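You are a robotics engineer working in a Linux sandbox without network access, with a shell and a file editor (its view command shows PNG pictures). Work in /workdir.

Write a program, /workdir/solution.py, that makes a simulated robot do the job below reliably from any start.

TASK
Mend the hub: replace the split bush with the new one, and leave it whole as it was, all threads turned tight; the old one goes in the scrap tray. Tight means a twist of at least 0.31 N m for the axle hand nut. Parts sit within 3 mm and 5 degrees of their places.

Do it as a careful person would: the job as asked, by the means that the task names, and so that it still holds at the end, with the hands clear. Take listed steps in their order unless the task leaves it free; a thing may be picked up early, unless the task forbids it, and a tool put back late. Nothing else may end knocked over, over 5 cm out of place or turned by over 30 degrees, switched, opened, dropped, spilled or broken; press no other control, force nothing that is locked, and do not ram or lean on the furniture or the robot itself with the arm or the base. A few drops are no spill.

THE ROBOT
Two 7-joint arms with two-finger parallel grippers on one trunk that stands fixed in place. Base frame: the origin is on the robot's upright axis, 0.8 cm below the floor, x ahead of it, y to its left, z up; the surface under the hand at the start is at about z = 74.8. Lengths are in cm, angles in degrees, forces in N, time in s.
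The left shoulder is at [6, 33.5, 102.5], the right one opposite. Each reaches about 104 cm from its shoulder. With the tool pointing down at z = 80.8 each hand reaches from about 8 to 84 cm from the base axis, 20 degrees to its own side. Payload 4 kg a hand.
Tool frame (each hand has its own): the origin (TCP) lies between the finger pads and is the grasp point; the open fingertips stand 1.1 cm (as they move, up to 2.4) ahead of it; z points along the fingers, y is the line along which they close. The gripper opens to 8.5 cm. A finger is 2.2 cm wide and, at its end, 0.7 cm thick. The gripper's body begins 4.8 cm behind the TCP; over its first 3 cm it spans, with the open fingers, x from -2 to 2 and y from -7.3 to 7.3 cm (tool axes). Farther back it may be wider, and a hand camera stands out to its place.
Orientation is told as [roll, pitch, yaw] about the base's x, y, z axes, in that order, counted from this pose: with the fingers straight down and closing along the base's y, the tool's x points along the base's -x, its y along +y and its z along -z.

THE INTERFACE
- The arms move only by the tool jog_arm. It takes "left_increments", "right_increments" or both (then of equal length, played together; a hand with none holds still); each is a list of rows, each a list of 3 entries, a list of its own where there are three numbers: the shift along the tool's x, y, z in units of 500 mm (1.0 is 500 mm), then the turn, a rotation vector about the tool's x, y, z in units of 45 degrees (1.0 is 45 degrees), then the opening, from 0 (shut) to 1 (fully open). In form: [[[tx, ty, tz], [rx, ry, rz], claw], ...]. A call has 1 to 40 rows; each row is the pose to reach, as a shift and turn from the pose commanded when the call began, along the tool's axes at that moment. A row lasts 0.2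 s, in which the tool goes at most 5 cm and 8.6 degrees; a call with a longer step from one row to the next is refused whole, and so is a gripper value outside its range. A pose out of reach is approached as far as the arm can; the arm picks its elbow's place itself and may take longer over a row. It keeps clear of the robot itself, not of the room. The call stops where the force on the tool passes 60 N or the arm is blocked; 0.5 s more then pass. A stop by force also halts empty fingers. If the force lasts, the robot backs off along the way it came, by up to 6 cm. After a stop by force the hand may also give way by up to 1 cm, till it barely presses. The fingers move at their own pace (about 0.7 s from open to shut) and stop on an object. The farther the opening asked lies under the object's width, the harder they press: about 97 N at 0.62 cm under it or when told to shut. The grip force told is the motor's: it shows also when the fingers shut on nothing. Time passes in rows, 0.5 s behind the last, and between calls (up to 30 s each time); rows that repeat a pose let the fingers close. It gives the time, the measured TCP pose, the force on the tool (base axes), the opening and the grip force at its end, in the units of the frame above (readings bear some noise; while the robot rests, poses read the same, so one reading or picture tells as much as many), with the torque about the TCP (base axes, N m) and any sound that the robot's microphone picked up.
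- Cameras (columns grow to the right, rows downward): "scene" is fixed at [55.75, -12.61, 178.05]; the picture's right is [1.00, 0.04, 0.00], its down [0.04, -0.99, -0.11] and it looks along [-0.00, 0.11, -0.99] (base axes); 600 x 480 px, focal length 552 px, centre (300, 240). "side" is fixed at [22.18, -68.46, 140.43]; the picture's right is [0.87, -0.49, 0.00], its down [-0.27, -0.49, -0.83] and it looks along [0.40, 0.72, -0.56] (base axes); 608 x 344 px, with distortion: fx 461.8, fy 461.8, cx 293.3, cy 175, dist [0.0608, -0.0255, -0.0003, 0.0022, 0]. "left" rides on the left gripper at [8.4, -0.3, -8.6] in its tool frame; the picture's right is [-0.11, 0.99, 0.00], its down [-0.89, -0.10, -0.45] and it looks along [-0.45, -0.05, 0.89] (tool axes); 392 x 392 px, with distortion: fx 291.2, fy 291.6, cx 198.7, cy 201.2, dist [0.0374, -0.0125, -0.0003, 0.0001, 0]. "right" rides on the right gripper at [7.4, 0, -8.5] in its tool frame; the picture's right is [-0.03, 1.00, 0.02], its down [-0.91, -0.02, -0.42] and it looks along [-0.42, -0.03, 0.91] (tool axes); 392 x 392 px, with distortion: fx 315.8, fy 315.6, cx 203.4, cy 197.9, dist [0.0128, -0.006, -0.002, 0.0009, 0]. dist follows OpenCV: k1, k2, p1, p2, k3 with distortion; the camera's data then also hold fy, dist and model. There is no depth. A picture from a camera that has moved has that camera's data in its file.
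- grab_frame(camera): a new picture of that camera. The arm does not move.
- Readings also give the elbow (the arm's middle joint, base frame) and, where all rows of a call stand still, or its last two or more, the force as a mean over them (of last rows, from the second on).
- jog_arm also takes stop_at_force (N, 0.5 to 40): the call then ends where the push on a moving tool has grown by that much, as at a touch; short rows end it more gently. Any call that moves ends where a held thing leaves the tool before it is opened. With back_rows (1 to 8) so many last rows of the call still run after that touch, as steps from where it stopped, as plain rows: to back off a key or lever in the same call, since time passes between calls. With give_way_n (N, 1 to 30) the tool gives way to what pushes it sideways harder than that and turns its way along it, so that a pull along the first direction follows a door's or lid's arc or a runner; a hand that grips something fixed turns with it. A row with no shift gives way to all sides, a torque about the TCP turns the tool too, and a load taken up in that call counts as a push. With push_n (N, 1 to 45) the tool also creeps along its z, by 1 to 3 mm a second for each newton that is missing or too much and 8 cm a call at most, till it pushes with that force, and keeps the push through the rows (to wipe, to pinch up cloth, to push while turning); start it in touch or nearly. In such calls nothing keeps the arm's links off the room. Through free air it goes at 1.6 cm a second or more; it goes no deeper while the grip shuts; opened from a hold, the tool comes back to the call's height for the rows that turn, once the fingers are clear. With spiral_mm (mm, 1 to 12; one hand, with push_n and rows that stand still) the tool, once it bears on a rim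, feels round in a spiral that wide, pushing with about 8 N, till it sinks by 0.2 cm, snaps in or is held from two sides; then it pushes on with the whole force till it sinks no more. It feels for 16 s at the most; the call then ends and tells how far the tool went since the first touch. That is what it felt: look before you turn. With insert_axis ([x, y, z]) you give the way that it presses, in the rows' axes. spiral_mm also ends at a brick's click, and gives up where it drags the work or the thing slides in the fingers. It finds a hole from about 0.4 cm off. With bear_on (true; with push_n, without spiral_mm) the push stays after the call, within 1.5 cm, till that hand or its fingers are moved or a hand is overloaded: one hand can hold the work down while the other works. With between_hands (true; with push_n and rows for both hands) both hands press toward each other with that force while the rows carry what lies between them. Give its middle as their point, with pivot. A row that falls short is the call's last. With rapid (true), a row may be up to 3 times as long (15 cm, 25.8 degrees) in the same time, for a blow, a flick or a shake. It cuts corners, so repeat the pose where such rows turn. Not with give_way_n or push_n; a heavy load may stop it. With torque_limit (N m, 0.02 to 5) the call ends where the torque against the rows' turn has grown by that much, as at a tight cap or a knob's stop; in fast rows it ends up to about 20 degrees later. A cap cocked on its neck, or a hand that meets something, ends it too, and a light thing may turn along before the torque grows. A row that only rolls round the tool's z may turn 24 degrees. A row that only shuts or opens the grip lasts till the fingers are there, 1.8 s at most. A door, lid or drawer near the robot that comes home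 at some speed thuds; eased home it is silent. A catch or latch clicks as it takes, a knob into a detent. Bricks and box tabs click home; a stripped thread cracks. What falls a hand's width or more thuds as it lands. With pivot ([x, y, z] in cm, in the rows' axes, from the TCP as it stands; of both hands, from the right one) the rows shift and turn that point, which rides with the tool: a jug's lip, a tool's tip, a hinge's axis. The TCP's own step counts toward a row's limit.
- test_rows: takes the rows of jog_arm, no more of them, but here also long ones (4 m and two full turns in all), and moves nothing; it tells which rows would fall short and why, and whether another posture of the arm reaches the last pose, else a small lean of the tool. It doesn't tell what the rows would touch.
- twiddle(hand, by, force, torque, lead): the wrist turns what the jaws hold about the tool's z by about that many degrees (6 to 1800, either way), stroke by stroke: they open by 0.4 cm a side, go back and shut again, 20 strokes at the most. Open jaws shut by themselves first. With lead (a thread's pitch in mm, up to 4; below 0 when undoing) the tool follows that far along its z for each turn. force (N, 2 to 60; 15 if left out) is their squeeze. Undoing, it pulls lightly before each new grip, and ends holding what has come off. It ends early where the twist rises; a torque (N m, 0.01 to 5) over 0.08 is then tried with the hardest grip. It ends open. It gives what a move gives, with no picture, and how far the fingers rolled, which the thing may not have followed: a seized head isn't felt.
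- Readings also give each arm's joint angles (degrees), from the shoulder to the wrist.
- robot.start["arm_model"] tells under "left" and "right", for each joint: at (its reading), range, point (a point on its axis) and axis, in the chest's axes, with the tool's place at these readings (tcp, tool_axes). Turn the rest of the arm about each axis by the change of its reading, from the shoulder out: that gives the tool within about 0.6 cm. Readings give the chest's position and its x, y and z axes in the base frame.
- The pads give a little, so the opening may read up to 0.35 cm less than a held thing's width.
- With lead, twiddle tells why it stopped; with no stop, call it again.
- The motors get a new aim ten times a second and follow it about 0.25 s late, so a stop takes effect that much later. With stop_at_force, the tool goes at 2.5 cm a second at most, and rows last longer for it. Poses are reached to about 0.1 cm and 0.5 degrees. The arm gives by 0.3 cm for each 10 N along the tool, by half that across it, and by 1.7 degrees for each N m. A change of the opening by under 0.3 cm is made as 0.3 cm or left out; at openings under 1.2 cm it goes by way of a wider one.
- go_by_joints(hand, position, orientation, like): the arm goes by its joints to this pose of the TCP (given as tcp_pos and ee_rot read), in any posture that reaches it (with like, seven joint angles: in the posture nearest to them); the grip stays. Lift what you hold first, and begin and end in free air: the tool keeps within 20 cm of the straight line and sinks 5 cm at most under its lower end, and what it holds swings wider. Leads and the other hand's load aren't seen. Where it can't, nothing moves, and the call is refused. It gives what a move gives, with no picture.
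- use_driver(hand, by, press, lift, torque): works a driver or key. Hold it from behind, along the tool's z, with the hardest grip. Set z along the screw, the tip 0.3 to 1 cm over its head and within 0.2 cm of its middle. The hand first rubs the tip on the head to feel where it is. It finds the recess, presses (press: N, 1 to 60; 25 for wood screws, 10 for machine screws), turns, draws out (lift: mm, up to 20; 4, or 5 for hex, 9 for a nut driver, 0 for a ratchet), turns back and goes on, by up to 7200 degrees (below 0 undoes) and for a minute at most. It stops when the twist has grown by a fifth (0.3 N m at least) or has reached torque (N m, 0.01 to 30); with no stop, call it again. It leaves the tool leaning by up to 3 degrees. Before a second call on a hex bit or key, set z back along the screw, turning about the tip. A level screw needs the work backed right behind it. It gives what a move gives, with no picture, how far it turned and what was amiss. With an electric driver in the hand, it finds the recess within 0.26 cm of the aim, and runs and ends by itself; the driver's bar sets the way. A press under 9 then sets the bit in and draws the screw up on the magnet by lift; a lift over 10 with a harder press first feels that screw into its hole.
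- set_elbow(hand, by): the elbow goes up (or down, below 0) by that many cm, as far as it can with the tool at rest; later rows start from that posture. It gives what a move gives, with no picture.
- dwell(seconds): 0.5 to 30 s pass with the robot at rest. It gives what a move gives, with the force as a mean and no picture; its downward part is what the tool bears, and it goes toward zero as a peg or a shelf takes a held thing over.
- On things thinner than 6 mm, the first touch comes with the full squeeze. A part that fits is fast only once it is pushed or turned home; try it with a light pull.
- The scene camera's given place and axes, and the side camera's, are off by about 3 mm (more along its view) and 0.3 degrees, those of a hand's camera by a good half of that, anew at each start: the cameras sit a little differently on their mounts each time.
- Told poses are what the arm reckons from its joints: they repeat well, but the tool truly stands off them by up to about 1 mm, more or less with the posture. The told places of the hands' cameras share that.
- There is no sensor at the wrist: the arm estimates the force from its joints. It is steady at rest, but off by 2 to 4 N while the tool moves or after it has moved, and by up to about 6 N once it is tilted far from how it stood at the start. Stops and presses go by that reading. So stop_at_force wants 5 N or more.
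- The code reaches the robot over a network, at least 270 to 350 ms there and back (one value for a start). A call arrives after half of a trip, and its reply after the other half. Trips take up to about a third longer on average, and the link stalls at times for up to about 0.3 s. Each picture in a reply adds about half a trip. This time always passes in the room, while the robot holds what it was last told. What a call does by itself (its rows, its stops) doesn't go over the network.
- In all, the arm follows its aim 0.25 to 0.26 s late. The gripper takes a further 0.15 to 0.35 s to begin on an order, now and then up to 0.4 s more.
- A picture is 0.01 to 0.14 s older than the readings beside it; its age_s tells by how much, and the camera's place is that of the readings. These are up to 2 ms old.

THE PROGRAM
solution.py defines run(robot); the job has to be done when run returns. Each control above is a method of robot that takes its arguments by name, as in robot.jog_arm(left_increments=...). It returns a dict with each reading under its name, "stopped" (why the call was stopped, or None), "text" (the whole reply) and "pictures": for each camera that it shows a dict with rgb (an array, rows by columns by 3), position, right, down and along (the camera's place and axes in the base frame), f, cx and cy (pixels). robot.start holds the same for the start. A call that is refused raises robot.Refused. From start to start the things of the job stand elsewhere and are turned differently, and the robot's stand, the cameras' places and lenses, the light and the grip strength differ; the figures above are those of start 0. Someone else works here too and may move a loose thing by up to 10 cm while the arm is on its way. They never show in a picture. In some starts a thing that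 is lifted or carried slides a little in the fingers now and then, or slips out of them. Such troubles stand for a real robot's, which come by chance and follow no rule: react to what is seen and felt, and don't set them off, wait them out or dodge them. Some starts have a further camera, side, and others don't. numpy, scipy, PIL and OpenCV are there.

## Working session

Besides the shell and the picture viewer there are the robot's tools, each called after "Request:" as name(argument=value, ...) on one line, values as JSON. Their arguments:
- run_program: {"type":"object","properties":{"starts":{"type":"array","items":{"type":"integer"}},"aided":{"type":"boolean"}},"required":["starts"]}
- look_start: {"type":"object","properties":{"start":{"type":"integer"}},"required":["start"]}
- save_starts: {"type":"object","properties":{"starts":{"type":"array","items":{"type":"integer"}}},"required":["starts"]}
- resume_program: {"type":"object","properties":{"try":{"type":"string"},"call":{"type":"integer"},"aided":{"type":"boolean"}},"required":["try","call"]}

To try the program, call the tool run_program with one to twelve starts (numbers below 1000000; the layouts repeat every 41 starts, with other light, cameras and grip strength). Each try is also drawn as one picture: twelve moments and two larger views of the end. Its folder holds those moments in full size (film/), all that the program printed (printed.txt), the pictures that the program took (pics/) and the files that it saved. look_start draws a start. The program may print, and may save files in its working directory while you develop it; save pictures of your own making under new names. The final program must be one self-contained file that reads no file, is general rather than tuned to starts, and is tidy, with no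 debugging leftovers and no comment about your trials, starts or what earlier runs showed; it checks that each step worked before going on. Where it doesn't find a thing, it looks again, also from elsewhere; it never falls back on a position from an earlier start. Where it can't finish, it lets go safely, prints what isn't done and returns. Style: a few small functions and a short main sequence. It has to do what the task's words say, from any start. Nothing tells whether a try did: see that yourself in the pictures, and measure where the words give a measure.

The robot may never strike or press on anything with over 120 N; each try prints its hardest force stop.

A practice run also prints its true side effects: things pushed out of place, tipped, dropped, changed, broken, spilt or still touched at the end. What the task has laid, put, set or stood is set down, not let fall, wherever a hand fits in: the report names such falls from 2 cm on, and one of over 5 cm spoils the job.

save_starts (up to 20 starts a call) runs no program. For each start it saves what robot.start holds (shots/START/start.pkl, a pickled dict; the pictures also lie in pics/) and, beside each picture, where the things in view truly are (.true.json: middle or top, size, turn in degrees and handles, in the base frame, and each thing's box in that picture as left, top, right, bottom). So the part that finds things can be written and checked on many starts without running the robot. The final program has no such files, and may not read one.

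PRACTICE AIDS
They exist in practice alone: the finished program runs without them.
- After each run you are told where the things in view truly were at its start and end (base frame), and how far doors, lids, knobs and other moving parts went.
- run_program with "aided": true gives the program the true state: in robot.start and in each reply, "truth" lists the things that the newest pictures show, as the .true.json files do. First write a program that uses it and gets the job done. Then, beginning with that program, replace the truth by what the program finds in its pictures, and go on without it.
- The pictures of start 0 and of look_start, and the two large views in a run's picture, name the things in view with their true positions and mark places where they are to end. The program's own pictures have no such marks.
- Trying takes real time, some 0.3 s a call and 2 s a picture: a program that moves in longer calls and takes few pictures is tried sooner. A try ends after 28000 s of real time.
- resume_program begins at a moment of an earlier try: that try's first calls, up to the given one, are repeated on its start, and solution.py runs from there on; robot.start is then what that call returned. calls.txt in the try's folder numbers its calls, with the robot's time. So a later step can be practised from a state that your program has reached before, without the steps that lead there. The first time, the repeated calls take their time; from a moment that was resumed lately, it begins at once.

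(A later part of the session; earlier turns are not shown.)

```bash
cd /workdir && cat src/1_geometry.py src/2_vision.py
```

```text
"""Mend the rear hub: strip it, swap the split bush for the new one and build it up again.

The arm nearest to the hub does the work. The fixed camera gives rough places; exact ones come
from fitting the parts' circular edges in the hand camera's pictures. Units: cm, degrees, N.
"""
from itertools import chain
from typing import NamedTuple

import cv2
import numpy as np
from numpy.linalg import norm
from scipy import ndimage
from scipy.optimize import least_squares
from scipy.spatial.transform import Rotation

AHEAD, ACROSS, UP = np.eye(3)
TOOL_AXES = np.diag([-1.0, 1.0, -1.0])  # of a hand with no roll, pitch or yaw
FULL_OPENING, FINGER_WIDTH = 8.5, 2.2
HAND_LENGTH = 30.95  # wrist to TCP
REACH = 73.0  # shoulder to wrist
ROUGH_TABLE_HEIGHT = 74.0  # only aims the first look
LOOKOUT_HEIGHT = 32.0  # of the TCP over the table; clears the leaflet
TIGHTENING_TORQUE = 0.6  # N m; at least 0.31 is asked for

# The hub's proportions. Heights count from the table; all are multiplied by the measured scale.
SEAT_CIRCLE, HOLE_CIRCLE, DISC_RADIUS = 4.09, 7.0, 4.77
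THREAD_MOUTH, AXLE_TOP, THREAD_PITCH = 10.7, 12.0, 0.175
TRAY_SIZE, TRAY_FLOOR = (9.6, 12.4), 0.4

# Hue ranges.
YELLOW, BROWN, RED = (30, 72), (8, 55), (-35, 20)


class Trouble(Exception):
    """A step has not worked."""


class Retry(Trouble):
    """A part was missed, lost or badly held: it has to be found and taken again."""


def first(sightings, what):
    for sighting in sightings:
        return sighting
    raise Trouble(f"{what} is nowhere to be seen")


# ---------------------------------------------------------------- geometry

def turn(vector):
    return Rotation.from_rotvec(vector, degrees=True).as_matrix()


def wrap(angle, period=360):
    return (angle + period / 2) % period - period / 2


def bearing(vector):
    return np.degrees(np.arctan2(vector[1], vector[0]))


def direction(angle):
    angle = np.radians(angle)
    return np.stack([np.cos(angle), np.sin(angle), 0 * angle], -1)


def apart(a, b):
    """Distance as seen from above."""
    return norm((a - b)[..., :2], axis=-1)


def at_height(point, z):
    return np.array([point[0], point[1], z])


def level_grid(centre, half, cell):
    steps = np.arange(-round(half / cell), round(half / cell) + 1) * cell
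    return centre + steps[:, None, None] * AHEAD + steps[None, :, None] * ACROSS


class Pose(NamedTuple):
    """Place and attitude of a part's foot or of the TCP; upright is the identity."""
    pos: np.ndarray
    rot: np.ndarray = np.eye(3)

    def __matmul__(self, other):
        return Pose(self.apply(other.pos), self.rot @ other.rot)

    def apply(self, points):
        return points @ self.rot.T + self.pos

    def inverse(self):
        return Pose(-self.pos @ self.rot, self.rot.T)

    def raised(self, height):
        return Pose(self.pos + height * UP, self.rot)

    def turned(self, angle):
        return Pose(self.pos, self.rot @ turn(angle * UP))

    def nudged(self, change):
        return self @ Pose(change[:3], turn(change[3:]))

    @property
    def lean(self):
        axis = np.cross(UP, self.rot[:, 2])
        return axis / max(norm(axis), 1e-9) * np.degrees(np.arctan2(norm(axis), self.rot[2, 2]))

    @property
    def yaw(self):
        return bearing((turn(-self.lean) @ self.rot)[:, 0])


def upright(pos, yaw=0.0):
    return Pose(pos, turn(yaw * UP))


def circle(radius, height, centre=np.zeros(3), count=40):
    """Rows of a point and its tangent."""
    angles = np.arange(count) * 360 / count
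    return np.hstack([centre + radius * direction(angles) + height * UP, direction(angles + 90)])


def placed(outline, pose, scale):
    return np.hstack([pose.apply(outline[:, :3] * scale), outline[:, 3:] @ pose.rot.T])


class Part:
    """A round thing: its radius and height, the height of its foot on the hub, the width at which it is
    gripped, the height of the fingertips over its foot, and the radii of the edges on its top."""

    def __init__(self, name, hue, radius, height, seat=0.0, width=0.0, grip=0.0, rings=(), more=()):
        self.name, self.hue, self.radius, self.height = name, hue, radius, height
        self.seat, self.width, self.grip, self.rings = seat, width, grip, rings
        self.outline = np.vstack([np.empty((0, 6)), *(circle(ring, height) for ring in rings), *more])


PLATE = 2.6  # the sprocket's face over the ends of its pins
SPROCKET = Part("sprocket", YELLOW, 9.1, 4.6, 3.8, 4.2, PLATE + 0.3, (1.13, 1.9),
                [circle(DISC_RADIUS, PLATE + 0.03, count=60)]
                + [circle(0.68, PLATE, HOLE_CIRCLE * direction(a), 20) for a in range(18, 360, 36)])
NUT = Part("hand nut", None, 2.1, 1.7, 9.8, 4.1, 0.25, (0.62, 1.81))
SPACER = Part("spacer", RED, 1.6, 1.4, 8.4, 3.1, 0.2, (1.1, 1.55))
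OLD_BUSH = Part("split bush", BROWN, 1.3, 2.6, 2.8, 2.6, 1.55, (0.6, 0.79, 1.23))
NEW_BUSH = Part("new bush", YELLOW, 1.3, 2.6, 2.8, 2.6, 1.55, (0.6, 0.79, 1.23))
TRAY = Part("scrap tray", RED, 7.5, 2.9)
# ---------------------------------------------------------------- vision

class View:
    """One picture with its camera; mount is a correction (shift, turn) to the camera's told place."""

    def __init__(self, picture, mount=np.zeros(6)):
        self.data = picture
        self.rgb = cv2.GaussianBlur(picture["rgb"].astype(np.float32), (0, 0), 0.6)
        self.remount(mount)

    def remount(self, mount):
        told = np.column_stack([self.data[key] for key in ("right", "down", "along")])
        self.axes, self.eye = told @ turn(mount[3:]), self.data["position"] + told @ mount[:3]

    def project(self, points):
        data, local = self.data, (points - self.eye) @ self.axes
        x, y = np.moveaxis(np.clip(local[..., :2] / np.maximum(local[..., 2:], 1e-3), -1.2, 1.2), -1, 0)
        k1, k2, p1, p2, k3 = data.get("dist", np.zeros(5))
        r2 = x * x + y * y
        gain = 1 + r2 * (k1 + r2 * (k2 + r2 * k3))
        u = x * gain + 2 * p1 * x * y + p2 * (r2 + 2 * x * x)
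        v = y * gain + 2 * p2 * x * y + p1 * (r2 + 2 * y * y)
        return np.stack([data["f"] * u + data["cx"], data.get("fy", data["f"]) * v + data["cy"]], -1) - 0.5

    def sample(self, pixels):
        """Colours at a 2-D array of pixels; NaN outside the picture."""
        pixels = pixels.astype(np.float32)
        colours = cv2.remap(self.rgb, pixels, None, cv2.INTER_LINEAR)
        colours[((pixels < 0) | (pixels > np.array(self.rgb.shape[1::-1]) - 1)).any(-1)] = np.nan
        return colours

    def colours(self, points):
        return self.sample(self.project(points).reshape(len(points), -1, 2)).reshape(points.shape)

    def edges(self, outline, span):
        """The best edge within span pixels across each outline point: pixel, normal and weight."""
        pixels = self.project(outline[:, :3])
        along = self.project(outline[:, :3] + 0.01 * outline[:, 3:]) - pixels
        normals = along[:, ::-1] * [1, -1] / (norm(along, axis=1, keepdims=True) + 1e-9)
        steps = np.arange(-span - 1, span + 1.1, 0.5)
        profiles = self.sample(pixels[:, None] + steps[:, None] * normals[:, None])
        slope = np.nan_to_num(norm(profiles[:, 2:] - profiles[:, :-2], axis=2))
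        before, here, after, steps = slope[:, :-2], slope[:, 1:-1], slope[:, 2:], steps[2:-2]
        peaks = here * (here >= np.maximum(before, after))
        best = np.arange(len(pixels)), np.argmax(np.sqrt(peaks) * np.exp(-0.5 * (steps / span) ** 2), axis=1)
        fine = 0.25 * (before - after)[best] / np.minimum((before - 2 * here + after)[best], -1e-6)
        shift = steps[best[1]] + np.clip(fine, -0.25, 0.25)
        return pixels + shift[:, None] * normals, normals, np.clip((peaks[best] - 2) / 6, 0, 1)


def has_hue(colours, hues, saturation=0.4):
    hsv = cv2.cvtColor(np.nan_to_num(colours).reshape(-1, 1, 3), cv2.COLOR_RGB2HSV).reshape(colours.shape)
    return ((hsv[..., 0] - hues[0]) % 360 < hues[1] - hues[0]) & (hsv[..., 1] > saturation) & (hsv[..., 2] > 25)


def fit_edges(views, outline_for, spreads, spans=(4, 2, 2)):
    """Finds the numbers, near zero by their spreads, for which outline_for lies on the pictures' edges.
    Also gives the share of the outline that does."""
    spreads = np.array(spreads, float)
    free, numbers = spreads > 0, np.zeros(len(spreads))

    def misses(values):
        numbers[free] = values
        points = outline_for(numbers)[:, :3]
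        return ((np.vstack([view.project(points) for view in views]) - pixels) * normals).sum(1)

    def cost(values):
        miss = misses(values)
        robust = np.sign(miss) * span / 5 * np.sqrt(np.log1p((5 * miss / span) ** 2))
        return np.concatenate([weights * robust, values / spreads[free]])

    for span in spans:
        outline = outline_for(numbers)
        pixels, normals, weights = map(np.concatenate, zip(*[view.edges(outline, span) for view in views]))
        left = misses(least_squares(cost, numbers[free], max_nfev=15).x)
    return numbers, np.mean(weights * (abs(left) < 0.8))


def fit_pose(views, outline, pose, scale, spreads, spans=(4, 2, 2)):
    """Refines a pose; spreads tell how far it may shift along and turn about its own axes."""
    change, share = fit_edges(views, lambda c: placed(outline, pose.nudged(c), scale), spreads, spans)
    return pose.nudged(change), share


def match_rings(view, centre, half, radii, cell=0.07):
    """Level places round centre, and how well level rings of these radii show at each."""
    grid = level_grid(centre, half + max(radii), cell)
    slope_x, slope_y = np.nan_to_num(np.gradient(view.colours(grid), axis=(0, 1)))
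    edges = ((slope_x + 1j * slope_y) ** 2).sum(-1)
    edges /= abs(edges) + 20
    offsets = level_grid(np.zeros(3), max(radii) + 2 * cell, cell) @ [1, 1j, 0]
    bands = [np.exp(-((abs(offsets) - radius) / cell) ** 2) for radius in radii]
    kernel = sum(band / band.sum() for band in bands) / len(bands) * np.exp(2j * np.angle(offsets))
    score = sum(cv2.filter2D(part(edges).copy(), -1, part(kernel).copy()) for part in (np.real, np.imag))
    return grid, score * (apart(grid, centre) <= half)


def best_places(grid, score, spacing, least, count):
    """The highest peaks of a score, best first; spacing is in cells."""
    peaks = (score == ndimage.maximum_filter(score, spacing)) & (score > least)
    return grid[peaks][np.argsort(-score[peaks])[:count]]


def patches(grid, mask, least, most):
    """The points of each connected patch of a mask whose area lies in a range, largest first."""
    labels, count = ndimage.label(mask)
    areas = np.bincount(labels.ravel())[1:] * apart(grid[0, 0], grid[0, 1]) ** 2
    return [grid[labels == k + 1] for k in np.argsort(-areas) if least < areas[k] < most]


def sprocket_sightings(view, grid):
    """Places in a level grid where a yellow ring as large as the sprocket shows."""
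    cell = apart(grid[0, 0], grid[0, 1])
    radius = norm(level_grid(np.zeros(3), 13, cell), axis=-1)
    zones = [(radius > 5.3) & (radius < 8), radius < 4, (radius > 10.5) & (radius < 13)]
    kernel = sum(sign * zone / zone.sum() for sign, zone in zip((1, -1, -1), zones))
    score = cv2.filter2D(has_hue(view.colours(grid), YELLOW, 0.33).astype(float), -1, kernel)
    return best_places(grid, score, round(15 / cell), 0.3, 2)


def sprocket_yaw(view, centre, scale):
    """The bearing of a pin, from the ten holes and the five bolt heads round the centre of the face."""
    angles = np.arange(360)
    holes = ~has_hue(view.colours(centre + scale * HOLE_CIRCLE * direction(angles)), YELLOW, 0.25)
    yaw = np.degrees(np.angle((holes * np.exp(10j * np.radians(angles))).sum())) / 10 + 18

    def bolt_brightness(first):
        heads = centre + scale * (SEAT_CIRCLE * direction(first + 72 * np.arange(5)) + 0.25 * UP)
        return np.sort(np.nan_to_num(view.colours(heads)).min(1))[1:4].sum()

    return max(yaw, yaw + 36, key=bolt_brightness)


def see_sprocket(view, foot, scales):
    """Pose and scale of a sprocket that stands about level near foot, or None."""
    face = foot + np.mean(scales) * PLATE * UP
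    for rough in sprocket_sightings(view, level_grid(face, 25, 0.25)):
        matches = [(*match_rings(view, rough, 2.5, [scale * DISC_RADIUS]), scale) for scale in scales]
        grid, score, scale = max(matches, key=lambda match: match[1].max())
        centre = grid.reshape(-1, 3)[score.argmax()]
        pose = upright(centre - scale * PLATE * UP, sprocket_yaw(view, centre, scale))
        pose, share = fit_pose([view], SPROCKET.outline, pose, scale, [1, 1, 1, 5, 5, 5], (8, 6, 4, 2, 2))
        if share > 0.45:
            yield pose, scale


def see_ring(view, part, foot, scale):
    """Yields poses at which a small part shows, standing level within 13 cm of foot."""
    top, radii = scale * part.height * UP, scale * np.array(part.rings)
    for centre in best_places(*match_rings(view, foot + top, 13, radii), 15, 0.6, 8):
        face = view.colours(circle(radii[-2:].mean(), 0, centre)[:, :3])
        coloured = has_hue(face, part.hue, 0.3) if part.hue else ~has_hue(face, (0, 360))
        if coloured.mean() > 0.6:
            yield Pose(centre - top)


def see_tray(view, foot, last_row):
    """Pose of the tray if all of it shows near foot, above the given row of the picture; else None."""
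    grid = level_grid(foot + TRAY.height * UP, 25, 0.2)
    red = has_hue(view.colours(grid), RED, 0.3) & (view.project(grid)[..., 1] < last_row)
    for patch in patches(grid, ndimage.binary_opening(ndimage.binary_fill_holes(red), iterations=8), 70, 180):
        centre, size, angle = cv2.minAreaRect(patch[:, :2].astype(np.float32))
        if np.allclose(sorted(size), TRAY_SIZE, rtol=0.2):
            yield upright(at_height(centre, foot[2]), angle + 90 * (size[0] > size[1]))


def bare_table(view, grid, hub):
    """Where in the grid the picture shows the table top that lies round the hub."""
    logs = np.log(cv2.GaussianBlur(np.nan_to_num(view.colours(grid)), (0, 0), 1) + 8)
    around = (abs(apart(grid, hub) - 20) < 6) & (logs.min(-1) > 3)
    change = logs - np.median(logs[around], axis=0)
    tint = norm(change - change.mean(-1, keepdims=True), axis=-1)
    bare = ndimage.binary_opening((tint < 0.075) & (abs(change.mean(-1)) < 0.45), iterations=2)
    return ndimage.binary_propagation(bare & around, mask=bare)
```

```bash
cd /workdir && cat src/3_arm.py src/4_bench.py
```

```text
# ---------------------------------------------------------------- the arm

def finger_length(width):
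    """How far the fingertips stand ahead of the TCP at this opening."""
    return 2.4 - 1.3 * ((width - 1) / 7.5) ** 2


class Arm:
    """One arm. Moves are reckoned from the measured pose, so a repeat takes out what is left over."""

    def __init__(self, robot, side, rest):
        self.robot, self.side, self.rest = robot, side, rest
        self.shoulder = np.add(robot.start["chest position"], robot.start["arm_model"][side]["point"][1])
        self.opening, self.mount = FULL_OPENING, np.zeros(6)
        self.read(robot.start)

    def read(self, reply):
        """Takes in the readings of a reply and tells why its call was stopped."""
        pos, angles, elbow, self.width, self.force = (
            np.array(reply[f"{self.side}_{name}"])
            for name in ("tcp_pos", "ee_rot", "elbow", "gripper_width", "contact_force"))
        self.pose = Pose(pos, Rotation.from_euler("xyz", angles, degrees=True).as_matrix())
        untwisted = bearing(self.pose.apply(HAND_LENGTH * UP) - elbow) + 180
        self.yaw = untwisted + wrap(self.pose.yaw - untwisted)
        return reply["stopped"] or ""

    def easy_yaw(self, point):
        """The yaw that leaves the wrist in the middle of its range, the camera facing the shoulder."""
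        return bearing(point - self.shoulder) + 180

    def reaching(self, pose, pivot):
        """The pose, leant about pivot just enough to be within reach."""
        leans = turn(np.arange(0, 55, 0.1)[:, None] * direction(self.easy_yaw(pivot) + 90))
        spans = norm(pivot + leans @ (pose.apply(HAND_LENGTH * UP) - pivot) - self.shoulder, axis=1)
        lean = leans[np.argmin(np.maximum(spans, REACH))]
        return Pose(pivot + lean @ (pose.pos - pivot), lean @ pose.rot)

    def jog(self, poses, **options):
        axes = self.pose.rot @ TOOL_AXES
        rows = [[((pose.pos - self.pose.pos) @ axes / 50).tolist(),
                 (Rotation.from_matrix(axes.T @ pose.rot @ TOOL_AXES).as_rotvec(degrees=True) / 45).tolist(),
                 self.opening / FULL_OPENING] for pose in poses]
        stopped = self.read(self.robot.jog_arm(**{f"{self.side}_increments": rows}, **options))
        if "left the tool" in stopped and not self.opening:
            raise Retry("it slipped out of the fingers")
        return stopped

    def move(self, target, step, **options):
        """Goes straight toward the target, step cm a row, and tells why it stopped short."""
        easy = self.easy_yaw(target.pos)
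        shift, tilt = target.pos - self.pose.pos, target.lean - self.pose.lean
        twist = easy + wrap(target.yaw - easy) - self.yaw
        count = int(max(norm(shift) / step, (abs(twist) + norm(tilt)) / 7)) + 1
        path = [Pose(self.pose.pos + k * shift, turn(self.pose.lean + k * tilt)).turned(self.yaw + k * twist)
                for k in np.minimum(np.arange(1, count + 2) / count, 1)]
        for row in range(0, len(path), 40):
            stopped = self.jog(path[row:row + 40], **options)
            if stopped:
                break
        return stopped

    def go(self, target, step=3.0, tolerance=0.3):
        """Moves through free air."""
        target = self.reaching(target, target.pos)
        for _ in range(3):
            stopped = self.move(target, step)
            if stopped or norm(self.pose.pos - target.pos) < tolerance:
                break
        if norm(self.pose.pos - target.pos) > 1.5:
            raise Retry(f"the arm did not get where it was sent: {stopped}")

    def feel(self, target, step=0.25, force=7):
        """Moves slowly and tells whether it touched something on the way."""
        return bool(self.move(self.reaching(target, target.pos), step, stop_at_force=force))

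    def rise(self, height, step=3.0):
        if self.pose.pos[2] < height - 0.3:
            self.go(Pose(at_height(self.pose.pos, height), self.pose.rot), step)

    def push(self, poses, force, **options):
        """Goes through the poses while bearing straight down with the force; below zero it pulls up."""
        axis = -np.sign(force) * UP @ self.pose.rot @ TOOL_AXES
        self.jog(poses, push_n=abs(force), insert_axis=axis.tolist(), **options)

    def press(self, force, **options):
        """Bears down with the force, then eases off."""
        unloaded = self.force[2]
        self.push([self.pose] * 8, force, **options)
        self.jog([self.pose.raised(0.03 * max(self.force[2] - unloaded - 3, 0))] * 2)

    def shift_elbow(self, rise):
        self.read(self.robot.set_elbow(hand=self.side, by=rise))

    def unwind(self):
        """Takes the posture that has the elbow on top and the joints far from their ends."""
        heading = bearing(self.pose.pos - self.shoulder)
        angles = Rotation.from_matrix(self.pose.rot).as_euler("xyz", degrees=True)
        self.read(self.robot.go_by_joints(hand=self.side, position=self.pose.pos.tolist(),
                                          orientation=angles.tolist(), like=[heading, 0, 0, 105, 0, 75, 0]))

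    def set_opening(self, opening):
        if opening != self.opening:
            self.opening = opening
            self.jog([self.pose] * 3)

    def twiddle(self, **options):
        stopped = self.read(self.robot.twiddle(hand=self.side, force=20, **options))
        self.opening = 0 if "still held" in stopped else float(self.width)
        return stopped

    def picture(self):
        return View(self.robot.grab_frame(camera=self.side)["pictures"][self.side], self.mount)

    def go_aside(self):
        """Leaves the work place and the fixed cameras' view of it."""
        self.rise(self.rest[2])
        self.go(upright(self.rest, self.easy_yaw(self.rest)))


# ---------------------------------------------------------------- looking

class Bench:
    """What is known of the work place, and the looking that keeps it up to date."""

    def __init__(self, robot):
        self.robot, self.table, self.scale = robot, ROUGH_TABLE_HEIGHT, 1.0
        scene = View(robot.start["pictures"]["scene"])
        middle = scene.eye + scene.axes[:, 2] * (self.table - scene.eye[2]) / scene.axes[2, 2]
        self.grid = level_grid(middle, 60, 0.5)
        self.arms = [Arm(robot, side, np.array([33, sign * np.clip(sign * middle[1] + 42, 30, 55),
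                                                self.table + LOOKOUT_HEIGHT]))
                     for side, sign in (("left", 1), ("right", -1))]
        self.hub, self.bare = Pose(middle), None
        self.places = {}  # where the loose things on the table were last seen or left

    @property
    def arm(self):
        return self.arms[0]

    def choose_arm(self):
        self.arms.sort(key=lambda arm: apart(arm.shoulder, self.hub.pos))

    def picture(self, camera):
        return View(self.robot.grab_frame(camera=camera)["pictures"][camera])

    def fixed_views(self):
        return (self.picture(camera) for camera in ("scene", "side") if camera in self.robot.start["pictures"])

    def lookouts(self):
        """Places on and round the hub from which to search, as far as the arm gets."""
        points = self.hub.pos + np.vstack([np.zeros(3), 20 * direction(np.arange(0, 360, 45))])
        return points[abs(apart(points, self.arm.shoulder) - 62) < 30]

    def travel(self, target):
        """Goes to a pose of the TCP, high enough on the way for a held part to clear the axle."""
        clear = self.table + AXLE_TOP * self.scale + 7.5
        self.arm.rise(max(clear, target.pos[2]))
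        if target.pos[2] < clear:
            self.arm.go(Pose(at_height(target.pos, clear), target.rot))
        self.arm.go(target)

    def look_at(self, point, height=LOOKOUT_HEIGHT, twist=0):
        point = at_height(point, self.table)
        self.travel(self.arm.reaching(upright(point + height * UP, self.arm.easy_yaw(point) + twist), point))
        return self.arm.picture()

    def survey(self):
        """Finds the hub roughly, picks the arm for it and maps the bare table."""
        for arm in self.arms:
            arm.go_aside()
        self.choose_arm()
        views = chain(self.fixed_views(), map(self.look_at, self.lookouts()))
        face = self.grid + (SPROCKET.seat + PLATE) * UP
        centre = first((centre for view in views for centre in sprocket_sightings(view, face)), "the hub")
        self.hub = Pose(at_height(centre, self.table))
        self.arm.go_aside()
        self.choose_arm()
        self.arm.unwind()
        self.bare = bare_table(self.picture("scene"), self.grid, self.hub.pos)

    def touch_table(self):
        spot = self.free_spot(NUT)
        self.arm.set_opening(3.0)
        self.travel(spot.raised(7))
        if not self.arm.feel(spot.raised(-2), 0.4):
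            raise Trouble("the table is not to be felt")
        self.arm.go(self.arm.pose.raised(0.7))
        self.arm.feel(spot.raised(-2), 0.08)
        self.table = self.arm.pose.pos[2] - finger_length(3.0)

    def measure_hub(self):
        """Fits the hub's place, turn and size, and the hand camera's mount, to pictures from all round."""
        foot, scales = at_height(self.hub.pos, self.table + SPROCKET.seat), np.arange(0.84, 1.17, 0.02)
        looks = (self.look_at(foot, 27, twist) for twist in (0, 90, -90))
        pose, scale = first((seen for view in looks for seen in see_sprocket(view, foot, scales)), "the hub")
        views = [self.look_at(pose.pos, height, twist) for height, twist in ((28, 0), (19, -120), (19, 120), (19, 0))]

        def outline_for(change):
            self.hub = upright(at_height(pose.pos[:2] + change[:2], self.table), pose.yaw + change[2])
            self.scale, self.arm.mount = scale + change[3], change[4:]
            for view in views:
                view.remount(self.arm.mount)
            return placed(SPROCKET.outline, self.hub.raised(SPROCKET.seat * self.scale), self.scale)

        _, share = fit_edges(views, outline_for, [1, 1, 5, 0.05] + [0.2] * 6, (10, 8, 6, 4, 2, 2))
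        if share < 0.45:
            raise Trouble("the pictures of the hub don't agree")

    def facing(self, pose):
        """The pose, turned about its own axis to the yaw that is easiest for the wrist."""
        return pose.turned(self.arm.easy_yaw(pose.pos) - pose.yaw)

    def room(self, part):
        """For each cell of the grid, the distance to the table's edge or to anything but the part."""
        taken = ~self.bare | ndimage.binary_opening(
            has_hue(self.picture("scene").colours(self.grid), (RED[0], YELLOW[1])))
        for thing, pose in self.places.items():
            taken[apart(self.grid, pose.pos) < thing.radius + (thing is part) + 0.5] = thing is not part
        taken |= apart(self.grid, self.hub.pos) < SPROCKET.radius * self.scale
        return ndimage.distance_transform_edt(~taken) * 0.5

    def free_spot(self, part):
        """A bare place for the part, near the hub and in easy reach."""
        span = apart(self.grid, self.arm.shoulder)
        in_reach = (span > (51 if part is SPROCKET else 38)) & (span < 66)
        spare = self.room(part) * in_reach - part.radius * self.scale
        wanted = min(3.5 if part is SPROCKET else 6.0, spare.max())
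        if wanted < 1.5:
            raise Trouble(f"there is no room for the {part.name}")
        cost = np.where(spare >= wanted, apart(self.grid, self.hub.pos) + 0.2 * span, np.inf)
        return self.facing(Pose(at_height(self.grid.reshape(-1, 3)[cost.argmin()], self.table)))

    def likely_places(self, thing):
        """Where the thing was last, then where the fixed cameras show its like, then all round."""
        if thing in self.places:
            yield self.places[thing].pos
        self.arm.go_aside()
        grid, area = self.grid + thing.height / 2 * UP, np.pi * thing.radius ** 2
        for view in self.fixed_views():
            bare = bare_table(view, grid, self.hub.pos)
            mask = has_hue(view.colours(grid), thing.hue, 0.33) if thing.hue else ~bare
            found = [patch.mean(0) for patch in patches(grid, mask & (apart(grid, self.hub.pos) > 7), area / 6, area * 4)]
            yield from sorted(found, key=lambda point: -bare[apart(grid, point) < thing.radius + 3].mean())[:3]
        yield from self.lookouts()

    def sightings(self, thing, view, point, last_row=np.inf):
        foot = at_height(point, self.table)
        if thing is TRAY:
            return see_tray(view, foot, last_row)
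        if thing is SPROCKET:
            return (pose for pose, _ in see_sprocket(view, foot, [self.scale]))
        return (pose for pose in see_ring(view, thing, foot, self.scale) if apart(pose.pos, self.hub.pos) > 7.5)

    def find(self, thing):
        """Looks from above at one likely place after another till the thing shows."""
        self.places[thing] = first((pose for point in self.likely_places(thing)
                                    for pose in self.sightings(thing, self.look_at(point), point)),
                                   f"the {thing.name}")
        return self.places[thing]

    def plumb(self, part, pose, low, high, play=0.0):
        """Sees at which height, from low to high over pose, the part is; play lets it lie to one side."""
        view = self.arm.picture()
        spreads = [play, play, 0.2 * (high > low)] + [2 * (part is SPROCKET)] * 3
        pose, share = max((fit_pose([view], part.outline, pose.raised(height), self.scale, spreads)
                           for height in np.arange(low, high + 0.1, 0.2)), key=lambda fit: fit[1])
        if share < 0.3:
            raise Retry(f"the {part.name} is not seen where it should be")
        return pose

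    def find_split_bush(self):
        """The seat with the bush that isn't yellow, turned so that the fingers miss its neighbours."""
        views = [self.look_at(self.hub.pos, 19, twist) for twist in (-100, 100, 0)]
        seats = [upright(SEAT_CIRCLE * direction(angle) + OLD_BUSH.seat * UP, angle) for angle in range(0, 360, 72)]
        outline = np.vstack([placed(OLD_BUSH.outline, seat, 1) for seat in seats])
        self.hub, share = fit_pose(views, outline, self.hub, self.scale, [0.1, 0.1, 0, 0, 0, 2])
        seats = [self.hub @ Pose(seat.pos * self.scale, seat.rot) for seat in seats]
        face = circle(1.0, OLD_BUSH.height)[:, :3] * self.scale
        yellowness = [max(np.median(np.nan_to_num(view.colours(seat.apply(face))) @ [0, 1, -1]) for view in views)
                      for seat in seats]
        if share < 0.4 or min(yellowness) > 0.7 * sorted(yellowness)[1]:
            raise Trouble("the split bush is not to be told from the others")
        seat = seats[np.argmin(yellowness)]
        return seat.turned(np.clip(wrap(self.arm.easy_yaw(seat.pos) - seat.yaw), -25, 25))
```

```bash
cd /workdir && cat src/5_job.py; cat dev/logwrap.py dev/mk.sh dev/ed.py dev/probe.py
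```

```text
# ---------------------------------------------------------------- handling

class Job(Bench):
    """The handling of the parts. Each step can be begun again after a Retry."""

    def __init__(self, robot):
        super().__init__(robot)
        self.bush_seat = None
        self.held, self.hold = None, None  # the part in the fingers, and its pose as seen from the TCP

    def seat(self, part):
        if part in (OLD_BUSH, NEW_BUSH):
            return self.bush_seat
        seat = self.hub.raised(part.seat * self.scale)
        return seat if part is SPROCKET else self.facing(seat)

    def grasp(self, part, pose):
        """The pose of the TCP that grips the part. The hand leans back as far as it must to reach the part
        and its seat; for the heavy sprocket it leans well back, which spares the shoulder's strength."""
        if part is SPROCKET:
            pose, pitch = self.facing(pose), np.clip(2 * (apart(pose.pos, self.arm.shoulder) - 30), 0, 40)
        else:
            pitch = max(norm(self.arm.reaching(Pose(foot + 5 * UP), foot).lean) for foot in (pose.pos, self.seat(part).pos))
        corner = FINGER_WIDTH / 2 * np.sin(np.radians(pitch))
        tips = Pose(part.grip * self.scale * UP + corner * (UP - AHEAD), turn(pitch * ACROSS))
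        return self.arm.reaching(pose @ tips @ Pose(finger_length(part.width * self.scale) * UP), pose.pos)

    def open_for(self, part):
        self.arm.set_opening(part.width * self.scale + (2.2 if part is SPROCKET else 1.3))

    def close_on(self, part, pose):
        """Comes down round the part and grips it."""
        grasp = self.grasp(part, pose)
        self.open_for(part)
        if self.arm.feel(grasp, 0.5, 10) and self.arm.pose.pos[2] > grasp.pos[2] + 0.4:
            raise Retry(f"the fingers met something at the {part.name}")
        self.arm.set_opening(0)
        if abs(self.arm.width - part.width * self.scale) > 0.45:
            raise Retry(f"the fingers missed the {part.name}")
        self.hold = self.arm.pose.inverse() @ self.plumb(part, pose, 0, 0, 0.3)

    def held_pose(self):
        """Sees how far the held part has slid, and where it is."""
        pose = self.plumb(self.held, self.arm.pose @ self.hold, -1.4, 0.6, 0.02)
        self.hold = self.arm.pose.inverse() @ pose
        return pose

    def lift(self, part):
        self.held = part
        self.arm.go(self.arm.pose.raised(2.0), 0.4)
        self.arm.rise(self.table + AXLE_TOP * self.scale + 7.5, 1.5)
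        self.held_pose()

    def pick_up(self, part):
        """Takes a loose part from the table, turning the hand to where it has most room."""
        pose, room = self.facing(part, self.find(part)), self.room(part)
        probes = np.array([[0, 3, 0], [0, -3, 0], [0, 6, 0], [0, -6, 0], [10, 0, 0]])

        def ease(angle):
            cells = (pose.turned(angle).apply(probes) - self.grid[0, 0])[:, :2] / 0.5
            return np.minimum(ndimage.map_coordinates(room, cells.T, order=1), 2.5).sum() - abs(angle) / 100

        upright_reach = norm(self.arm.reaching(pose.raised(9), pose.pos).lean) < 1
        angle = max(range(-150, 151, 30), key=ease) if upright_reach and part is not SPROCKET else 0
        self.travel(self.grasp(part, pose.turned(angle)).raised(5))
        near = next(self.sightings(part, self.arm.picture(), pose.pos), None)
        if near is None or apart(near.pos, pose.pos) > 1:
            raise Retry(f"the {part.name} has been moved")
        pose = self.facing(part, upright(at_height(near.pos, self.table), near.yaw)).turned(angle)
        self.arm.go(self.grasp(part, pose).raised(3), tolerance=0.1)
        self.close_on(part, pose)
        self.lift(part)

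    def carry(self, pose):
        """Brings the held part over pose, clear of the axle, and then down to just over it."""
        high = Pose(at_height(pose.pos, self.table + AXLE_TOP * self.scale + 2.5), pose.rot)
        self.arm.go(self.holding(high))
        self.held_pose()

    def holding(self, pose):
        """The pose of the TCP that holds the part at pose."""
        return self.arm.reaching(pose @ self.hold.inverse(), pose.pos)

    def release(self):
        self.open_for(self.held)
        self.held = None
        self.arm.go(self.arm.pose.raised(5), 1.5)

    def set_down(self, pose):
        """Lowers the held part till it stands, and lets go."""
        self.arm.go(self.holding(pose.raised(5)))
        touched = self.arm.feel(self.holding(pose.raised(-1)))
        rest = self.held_pose()
        if not touched or rest.pos[2] > pose.pos[2] + 1:
            raise Retry(f"the {self.held.name} did not come to rest where it should")
        self.places[self.held] = rest
        self.release()

    def park(self):
        spot = self.free_spot(self.held)
        self.carry(spot)
        self.set_down(spot)

    def recover(self):
        """Puts down what is still held, or notes where it was lost, and draws back."""
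        if self.held and self.arm.width > 1:
            self.arm.rise(self.table + AXLE_TOP * self.scale + 7.5, 1.0)
            self.park()
        elif self.held:
            self.places[self.held], self.held = self.arm.pose @ self.hold, None
        if not self.arm.opening:
            self.arm.set_opening(min(self.arm.width + 1.3, FULL_OPENING))
        self.arm.rise(self.table + LOOKOUT_HEIGHT)

    def nut_on_axle(self):
        return self.plumb(NUT, self.seat(NUT), -0.2, 2.0, 0.02)

    def turn_nut(self, nut, angle, **options):
        self.open_for(NUT)
        self.arm.go(self.grasp(NUT, self.seat(NUT)._replace(pos=at_height(self.hub.pos, nut.pos[2]))), 1.0, 0.1)
        return self.arm.twiddle(by=angle, lead=np.sign(angle) * 10 * THREAD_PITCH * self.scale, **options)

    def remove_nut(self):
        """Unscrews the nut till a light pull lifts it, and parks it."""
        if NUT in self.places:
            return
        self.travel(self.grasp(NUT, self.seat(NUT)).raised(4))
        for _ in range(10):
            nut = self.nut_on_axle()
            if not self.arm.opening:
                self.hold = self.arm.pose.inverse() @ nut
            elif nut.pos[2] > self.table + THREAD_MOUTH * self.scale - 0.2:
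                self.close_on(NUT, nut)
            if not self.arm.opening and not self.arm.feel(self.arm.pose.raised(2), 0.2, 12):
                self.lift(NUT)
                return self.park()
            self.turn_nut(nut, -1800)
        raise Trouble("the hand nut does not come off")

    def take_from_hub(self, part):
        if part in self.places:
            return self.pick_up(part)
        seat = self.seat(part)
        self.open_for(part)
        self.travel(self.grasp(part, seat).raised(4))
        self.close_on(part, seat)
        self.lift(part)

    def remove(self, part):
        self.take_from_hub(part)
        self.park()

    def scrap_bush(self):
        if self.bush_seat is None:
            self.bush_seat = self.find_split_bush()
        self.find(TRAY)
        self.take_from_hub(OLD_BUSH)
        floor = self.facing(OLD_BUSH, self.find(TRAY).raised(TRAY_FLOOR))
        self.carry(floor)
        self.set_down(floor)
        inside = self.find(TRAY).inverse().apply(self.places[OLD_BUSH].pos)
        if (abs(inside[:2]) > np.array(TRAY_SIZE) / 2 - 1).any():
            raise Retry("the split bush is not in the tray")

    def insert(self, seat):
        """Lowers the held part onto its seat; where it catches, feels for the way in and presses."""
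        self.arm.go(self.holding(seat._replace(pos=at_height(seat.pos, self.table + AXLE_TOP * self.scale + 0.5))))
        if not self.arm.feel(self.holding(seat.raised(2.2)), 0.5):
            self.held_pose()
            self.arm.go(self.holding(seat.raised(2.0)), tolerance=0.06)
            self.arm.feel(self.holding(seat.raised(-0.5)), 0.2)
        for force in (12, 30, 45):
            if self.held_pose().pos[2] < seat.pos[2] + 0.2:
                return
            self.arm.press(force, spiral_mm=3)
        if self.held_pose().pos[2] > seat.pos[2] + 0.2:
            raise Retry(f"the {self.held.name} does not go home")

    def fit(self, part):
        seat = self.seat(part).raised((THREAD_MOUTH - NUT.seat) * self.scale if part is NUT else 0)
        self.pick_up(part)
        if norm((self.grasp(part, seat) @ self.hold).lean) > 4:
            raise Retry(f"the {part.name} needs a straighter grip")
        self.carry(seat)
        self.insert(seat)
        self.release()
        del self.places[part]
        if abs(self.plumb(part, seat, -0.4, 1.6, 0.05).pos[2] - seat.pos[2]) > 0.3:
            raise Trouble(f"the {part.name} is not home")

    def tighten_nut(self):
        """Runs the nut down till it takes the full twist twice running, and checks that it is down."""
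        self.travel(self.grasp(NUT, self.seat(NUT)).raised(4))
        tight = False
        for _ in range(12):
            was_tight = tight
            tight = "torque asked" in self.turn_nut(self.nut_on_axle(), 1800, torque=TIGHTENING_TORQUE)
            if tight and self.nut_on_axle().pos[2] > self.seat(NUT).pos[2] + 0.25:
                tight = False
                self.turn_nut(self.nut_on_axle(), -360)
            if tight and was_tight:
                return
        raise Trouble("the hand nut does not come tight")

    def look_round(self):
        self.survey()
        self.touch_table()
        self.measure_hub()

    def persist(self, step, *arguments):
        """Does a step, beginning it again when a part was missed, moved or lost."""
        for _ in range(6):
            try:
                return step(*arguments)
            except Retry as mishap:
                print(f"Trying again: {mishap}.")
                self.recover()
        raise Trouble("it went wrong too often")


def run(robot):
    job = Job(robot)
    steps = [("measure the hub", job.look_round),
             ("take off the hand nut", job.remove_nut),
             ("take off the spacer", job.remove, SPACER),
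             ("take off the sprocket", job.remove, SPROCKET),
             ("scrap the split bush", job.scrap_bush),
             ("fit the new bush", job.fit, NEW_BUSH),
             ("fit the sprocket", job.fit, SPROCKET),
             ("fit the spacer", job.fit, SPACER),
             ("fit the hand nut", job.fit, NUT),
             ("tighten the hand nut", job.tighten_nut)]
    try:
        while steps:
            job.persist(*steps[0][1:])
            steps.pop(0)
        print("The hub is mended.")
    except (Trouble, robot.Refused) as trouble:
        print(f"Stopped: {trouble}. Not done: {', '.join(step[0] for step in steps)}.")
    job.recover()
    job.arm.go_aside()


# ---- development wrapper ----
import pickle as _pk, traceback as _tb, time as _time, sys as _sys
_inner_run = run
_notes = []
_W = []
class _Log:
    def __init__(s, robot):
        s._r = robot; s.start = robot.start; s.Refused = robot.Refused; s.log = []; s._keep('start', {}, robot.start)
    def _keep(s, name, kw, r):
        q = dict(r); q['pictures'] = {c: dict(p, rgb=cv2.imencode('.png', p['rgb'])[1]) for c, p in r.get('pictures', {}).items()}
        st = []; f = _sys._getframe(2); job = None
        while f and f.f_code.co_name not in ('run',):
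            st.append(f.f_code.co_name); f = f.f_back
        if f: job = f.f_locals.get('job')
        if job is not None:
            tp = lambda p: None if p is None else (p.pos.copy(), p.rot.copy())
            q['job'] = dict(table=job.table, scale=job.scale, hub=tp(job.hub), side=job.arm.side, mount=job.arm.mount.copy(), held=job.held and job.held.name, hold=tp(job.hold), seat=tp(job.bush_seat), places={k.name: tp(v) for k, v in job.places.items()}, opening=job.arm.opening)
        s.log.append((name, {k: (v if 'increments' not in k else (len(v), v[-1])) for k, v in kw.items()}, q, st[::-1]))
    def __getattr__(s, name):
        f = getattr(s._r, name)
        def g(**kw):
            r = f(**kw); s._keep(name, kw, r); return r
        return g
def _note(**kw): _W[0].log[-1][2].setdefault('notes', []).append(kw)
_fp = fit_pose
def fit_pose(views, outline, pose, *a, **k):
    p, share = _fp(views, outline, pose, *a, **k)
    _note(pos=p.pos.round(2).tolist(), lean=p.lean[:2].round(1).tolist(), yaw=round(float(p.yaw), 1), share=round(float(share), 2)); return p, share
_ti = Trouble.__init__
def _init(s, *a):
    _ti(s, *a); _note(trouble=a[0]); print('  @', len(_W[0].log) - 1, end=' ')
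Trouble.__init__ = _init
def run(robot):
    w = _Log(robot); _W.append(w); t0 = _time.process_time()
    try: _inner_run(w)
    except Exception as e: print('CRASH', repr(e), [(f.name, f.lineno) for f in _tb.extract_tb(e.__traceback__)][-4:])
    finally:
        _pk.dump(w.log, open('log.pkl', 'wb')); print('cpu', round(_time.process_time()-t0), 'calls', len(w.log), 'presses', [i for i, l in enumerate(w.log) if 'push_n' in l[1]])
cd /workdir; cat src/*.py > dev/sol.py; cat src/*.py > solution.py; [ "$1" = final ] || cat dev/logwrap.py >> solution.py; python3 -c "import solution"
def sub(fn,*pairs):
    s=open(fn).read()
    for a,b in zip(pairs[::2],pairs[1::2]):
        assert s.count(a)==1,(fn,a,s.count(a)); s=s.replace(a,b)
    open(fn,'w').write(s)
def between(fn,a,b,new):
    s=open(fn).read(); i=s.index(a); j=s.index(b,i+1) if b else len(s); open(fn,'w').write(s[:i]+new+s[j:])
G,V,A,B,J=['/workdir/src/'+f for f in('1_geometry.py','2_vision.py','3_arm.py','4_bench.py','5_job.py')]
# usage: python3 dev/probe.py RUN CALL body.py -> solution.py that rebuilds the job state and runs body(job)
import sys,pickle,glob,base64,numpy as np; sys.path.insert(0,'dev')
from lg import load
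import cv2
L=load(sys.argv[1]); i=int(sys.argv[2]); J=L[i][2]['job']; S=L[0][2]
sc=[r['pictures']['scene'] for n,kw,r,st in L if kw.get('camera')=='scene' and 'survey' in st][-1]
enc=lambda p:dict(p,rgb=cv2.imencode('.jpg',p['rgb'],[1,95])[1])
blob=base64.b64encode(pickle.dumps((J,{k:S[k] for k in('arm_model','chest position')},{c:enc(p) for c,p in S['pictures'].items()},enc(sc)))).decode()
src=''.join(open(f).read() for f in sorted(glob.glob('src/*.py')))
src+=f'''
import pickle,base64
def say(a,tag='',st=''): print(tag,a.pose.pos.round(2),a.pose.lean[:2].round(1),round(a.yaw,1),'F',a.force,'w',a.width,str(st)[-70:])
def rebuild(robot):
    J,S,P,sc=pickle.loads(base64.b64decode({blob!r}))
    dec=lambda p:dict(p,rgb=cv2.imdecode(p['rgb'],1))
    r=robot.dwell(seconds=.5)
    robot.start=dict(r,**S); robot.start['pictures']={{c:dec(p) for c,p in P.items()}}
    job=Job(robot); N={{p.name:p for p in (SPROCKET,NUT,SPACER,OLD_BUSH,NEW_BUSH,TRAY)}}
    job.table,job.scale,job.hub=J['table'],J['scale'],Pose(*J['hub']); job.arms.sort(key=lambda a:a.side!=J['side']); job.arm.mount=J['mount']; job.arm.opening=J['opening']
    job.held=N.get(J['held']); job.hold=J['hold'] and Pose(*J['hold']); job.bush_seat=J['seat'] and Pose(*J['seat']); job.places={{N[k]:Pose(*v) for k,v in J['places'].items()}}
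    job.bare=bare_table(View(dec(sc)),job.grid,job.hub.pos)
    return job
'''+open(sys.argv[3]).read()+'\ndef run(robot): body(rebuild(robot))\n'+open('dev/logwrap.py').read()
open('solution.py','w').write(src)
```

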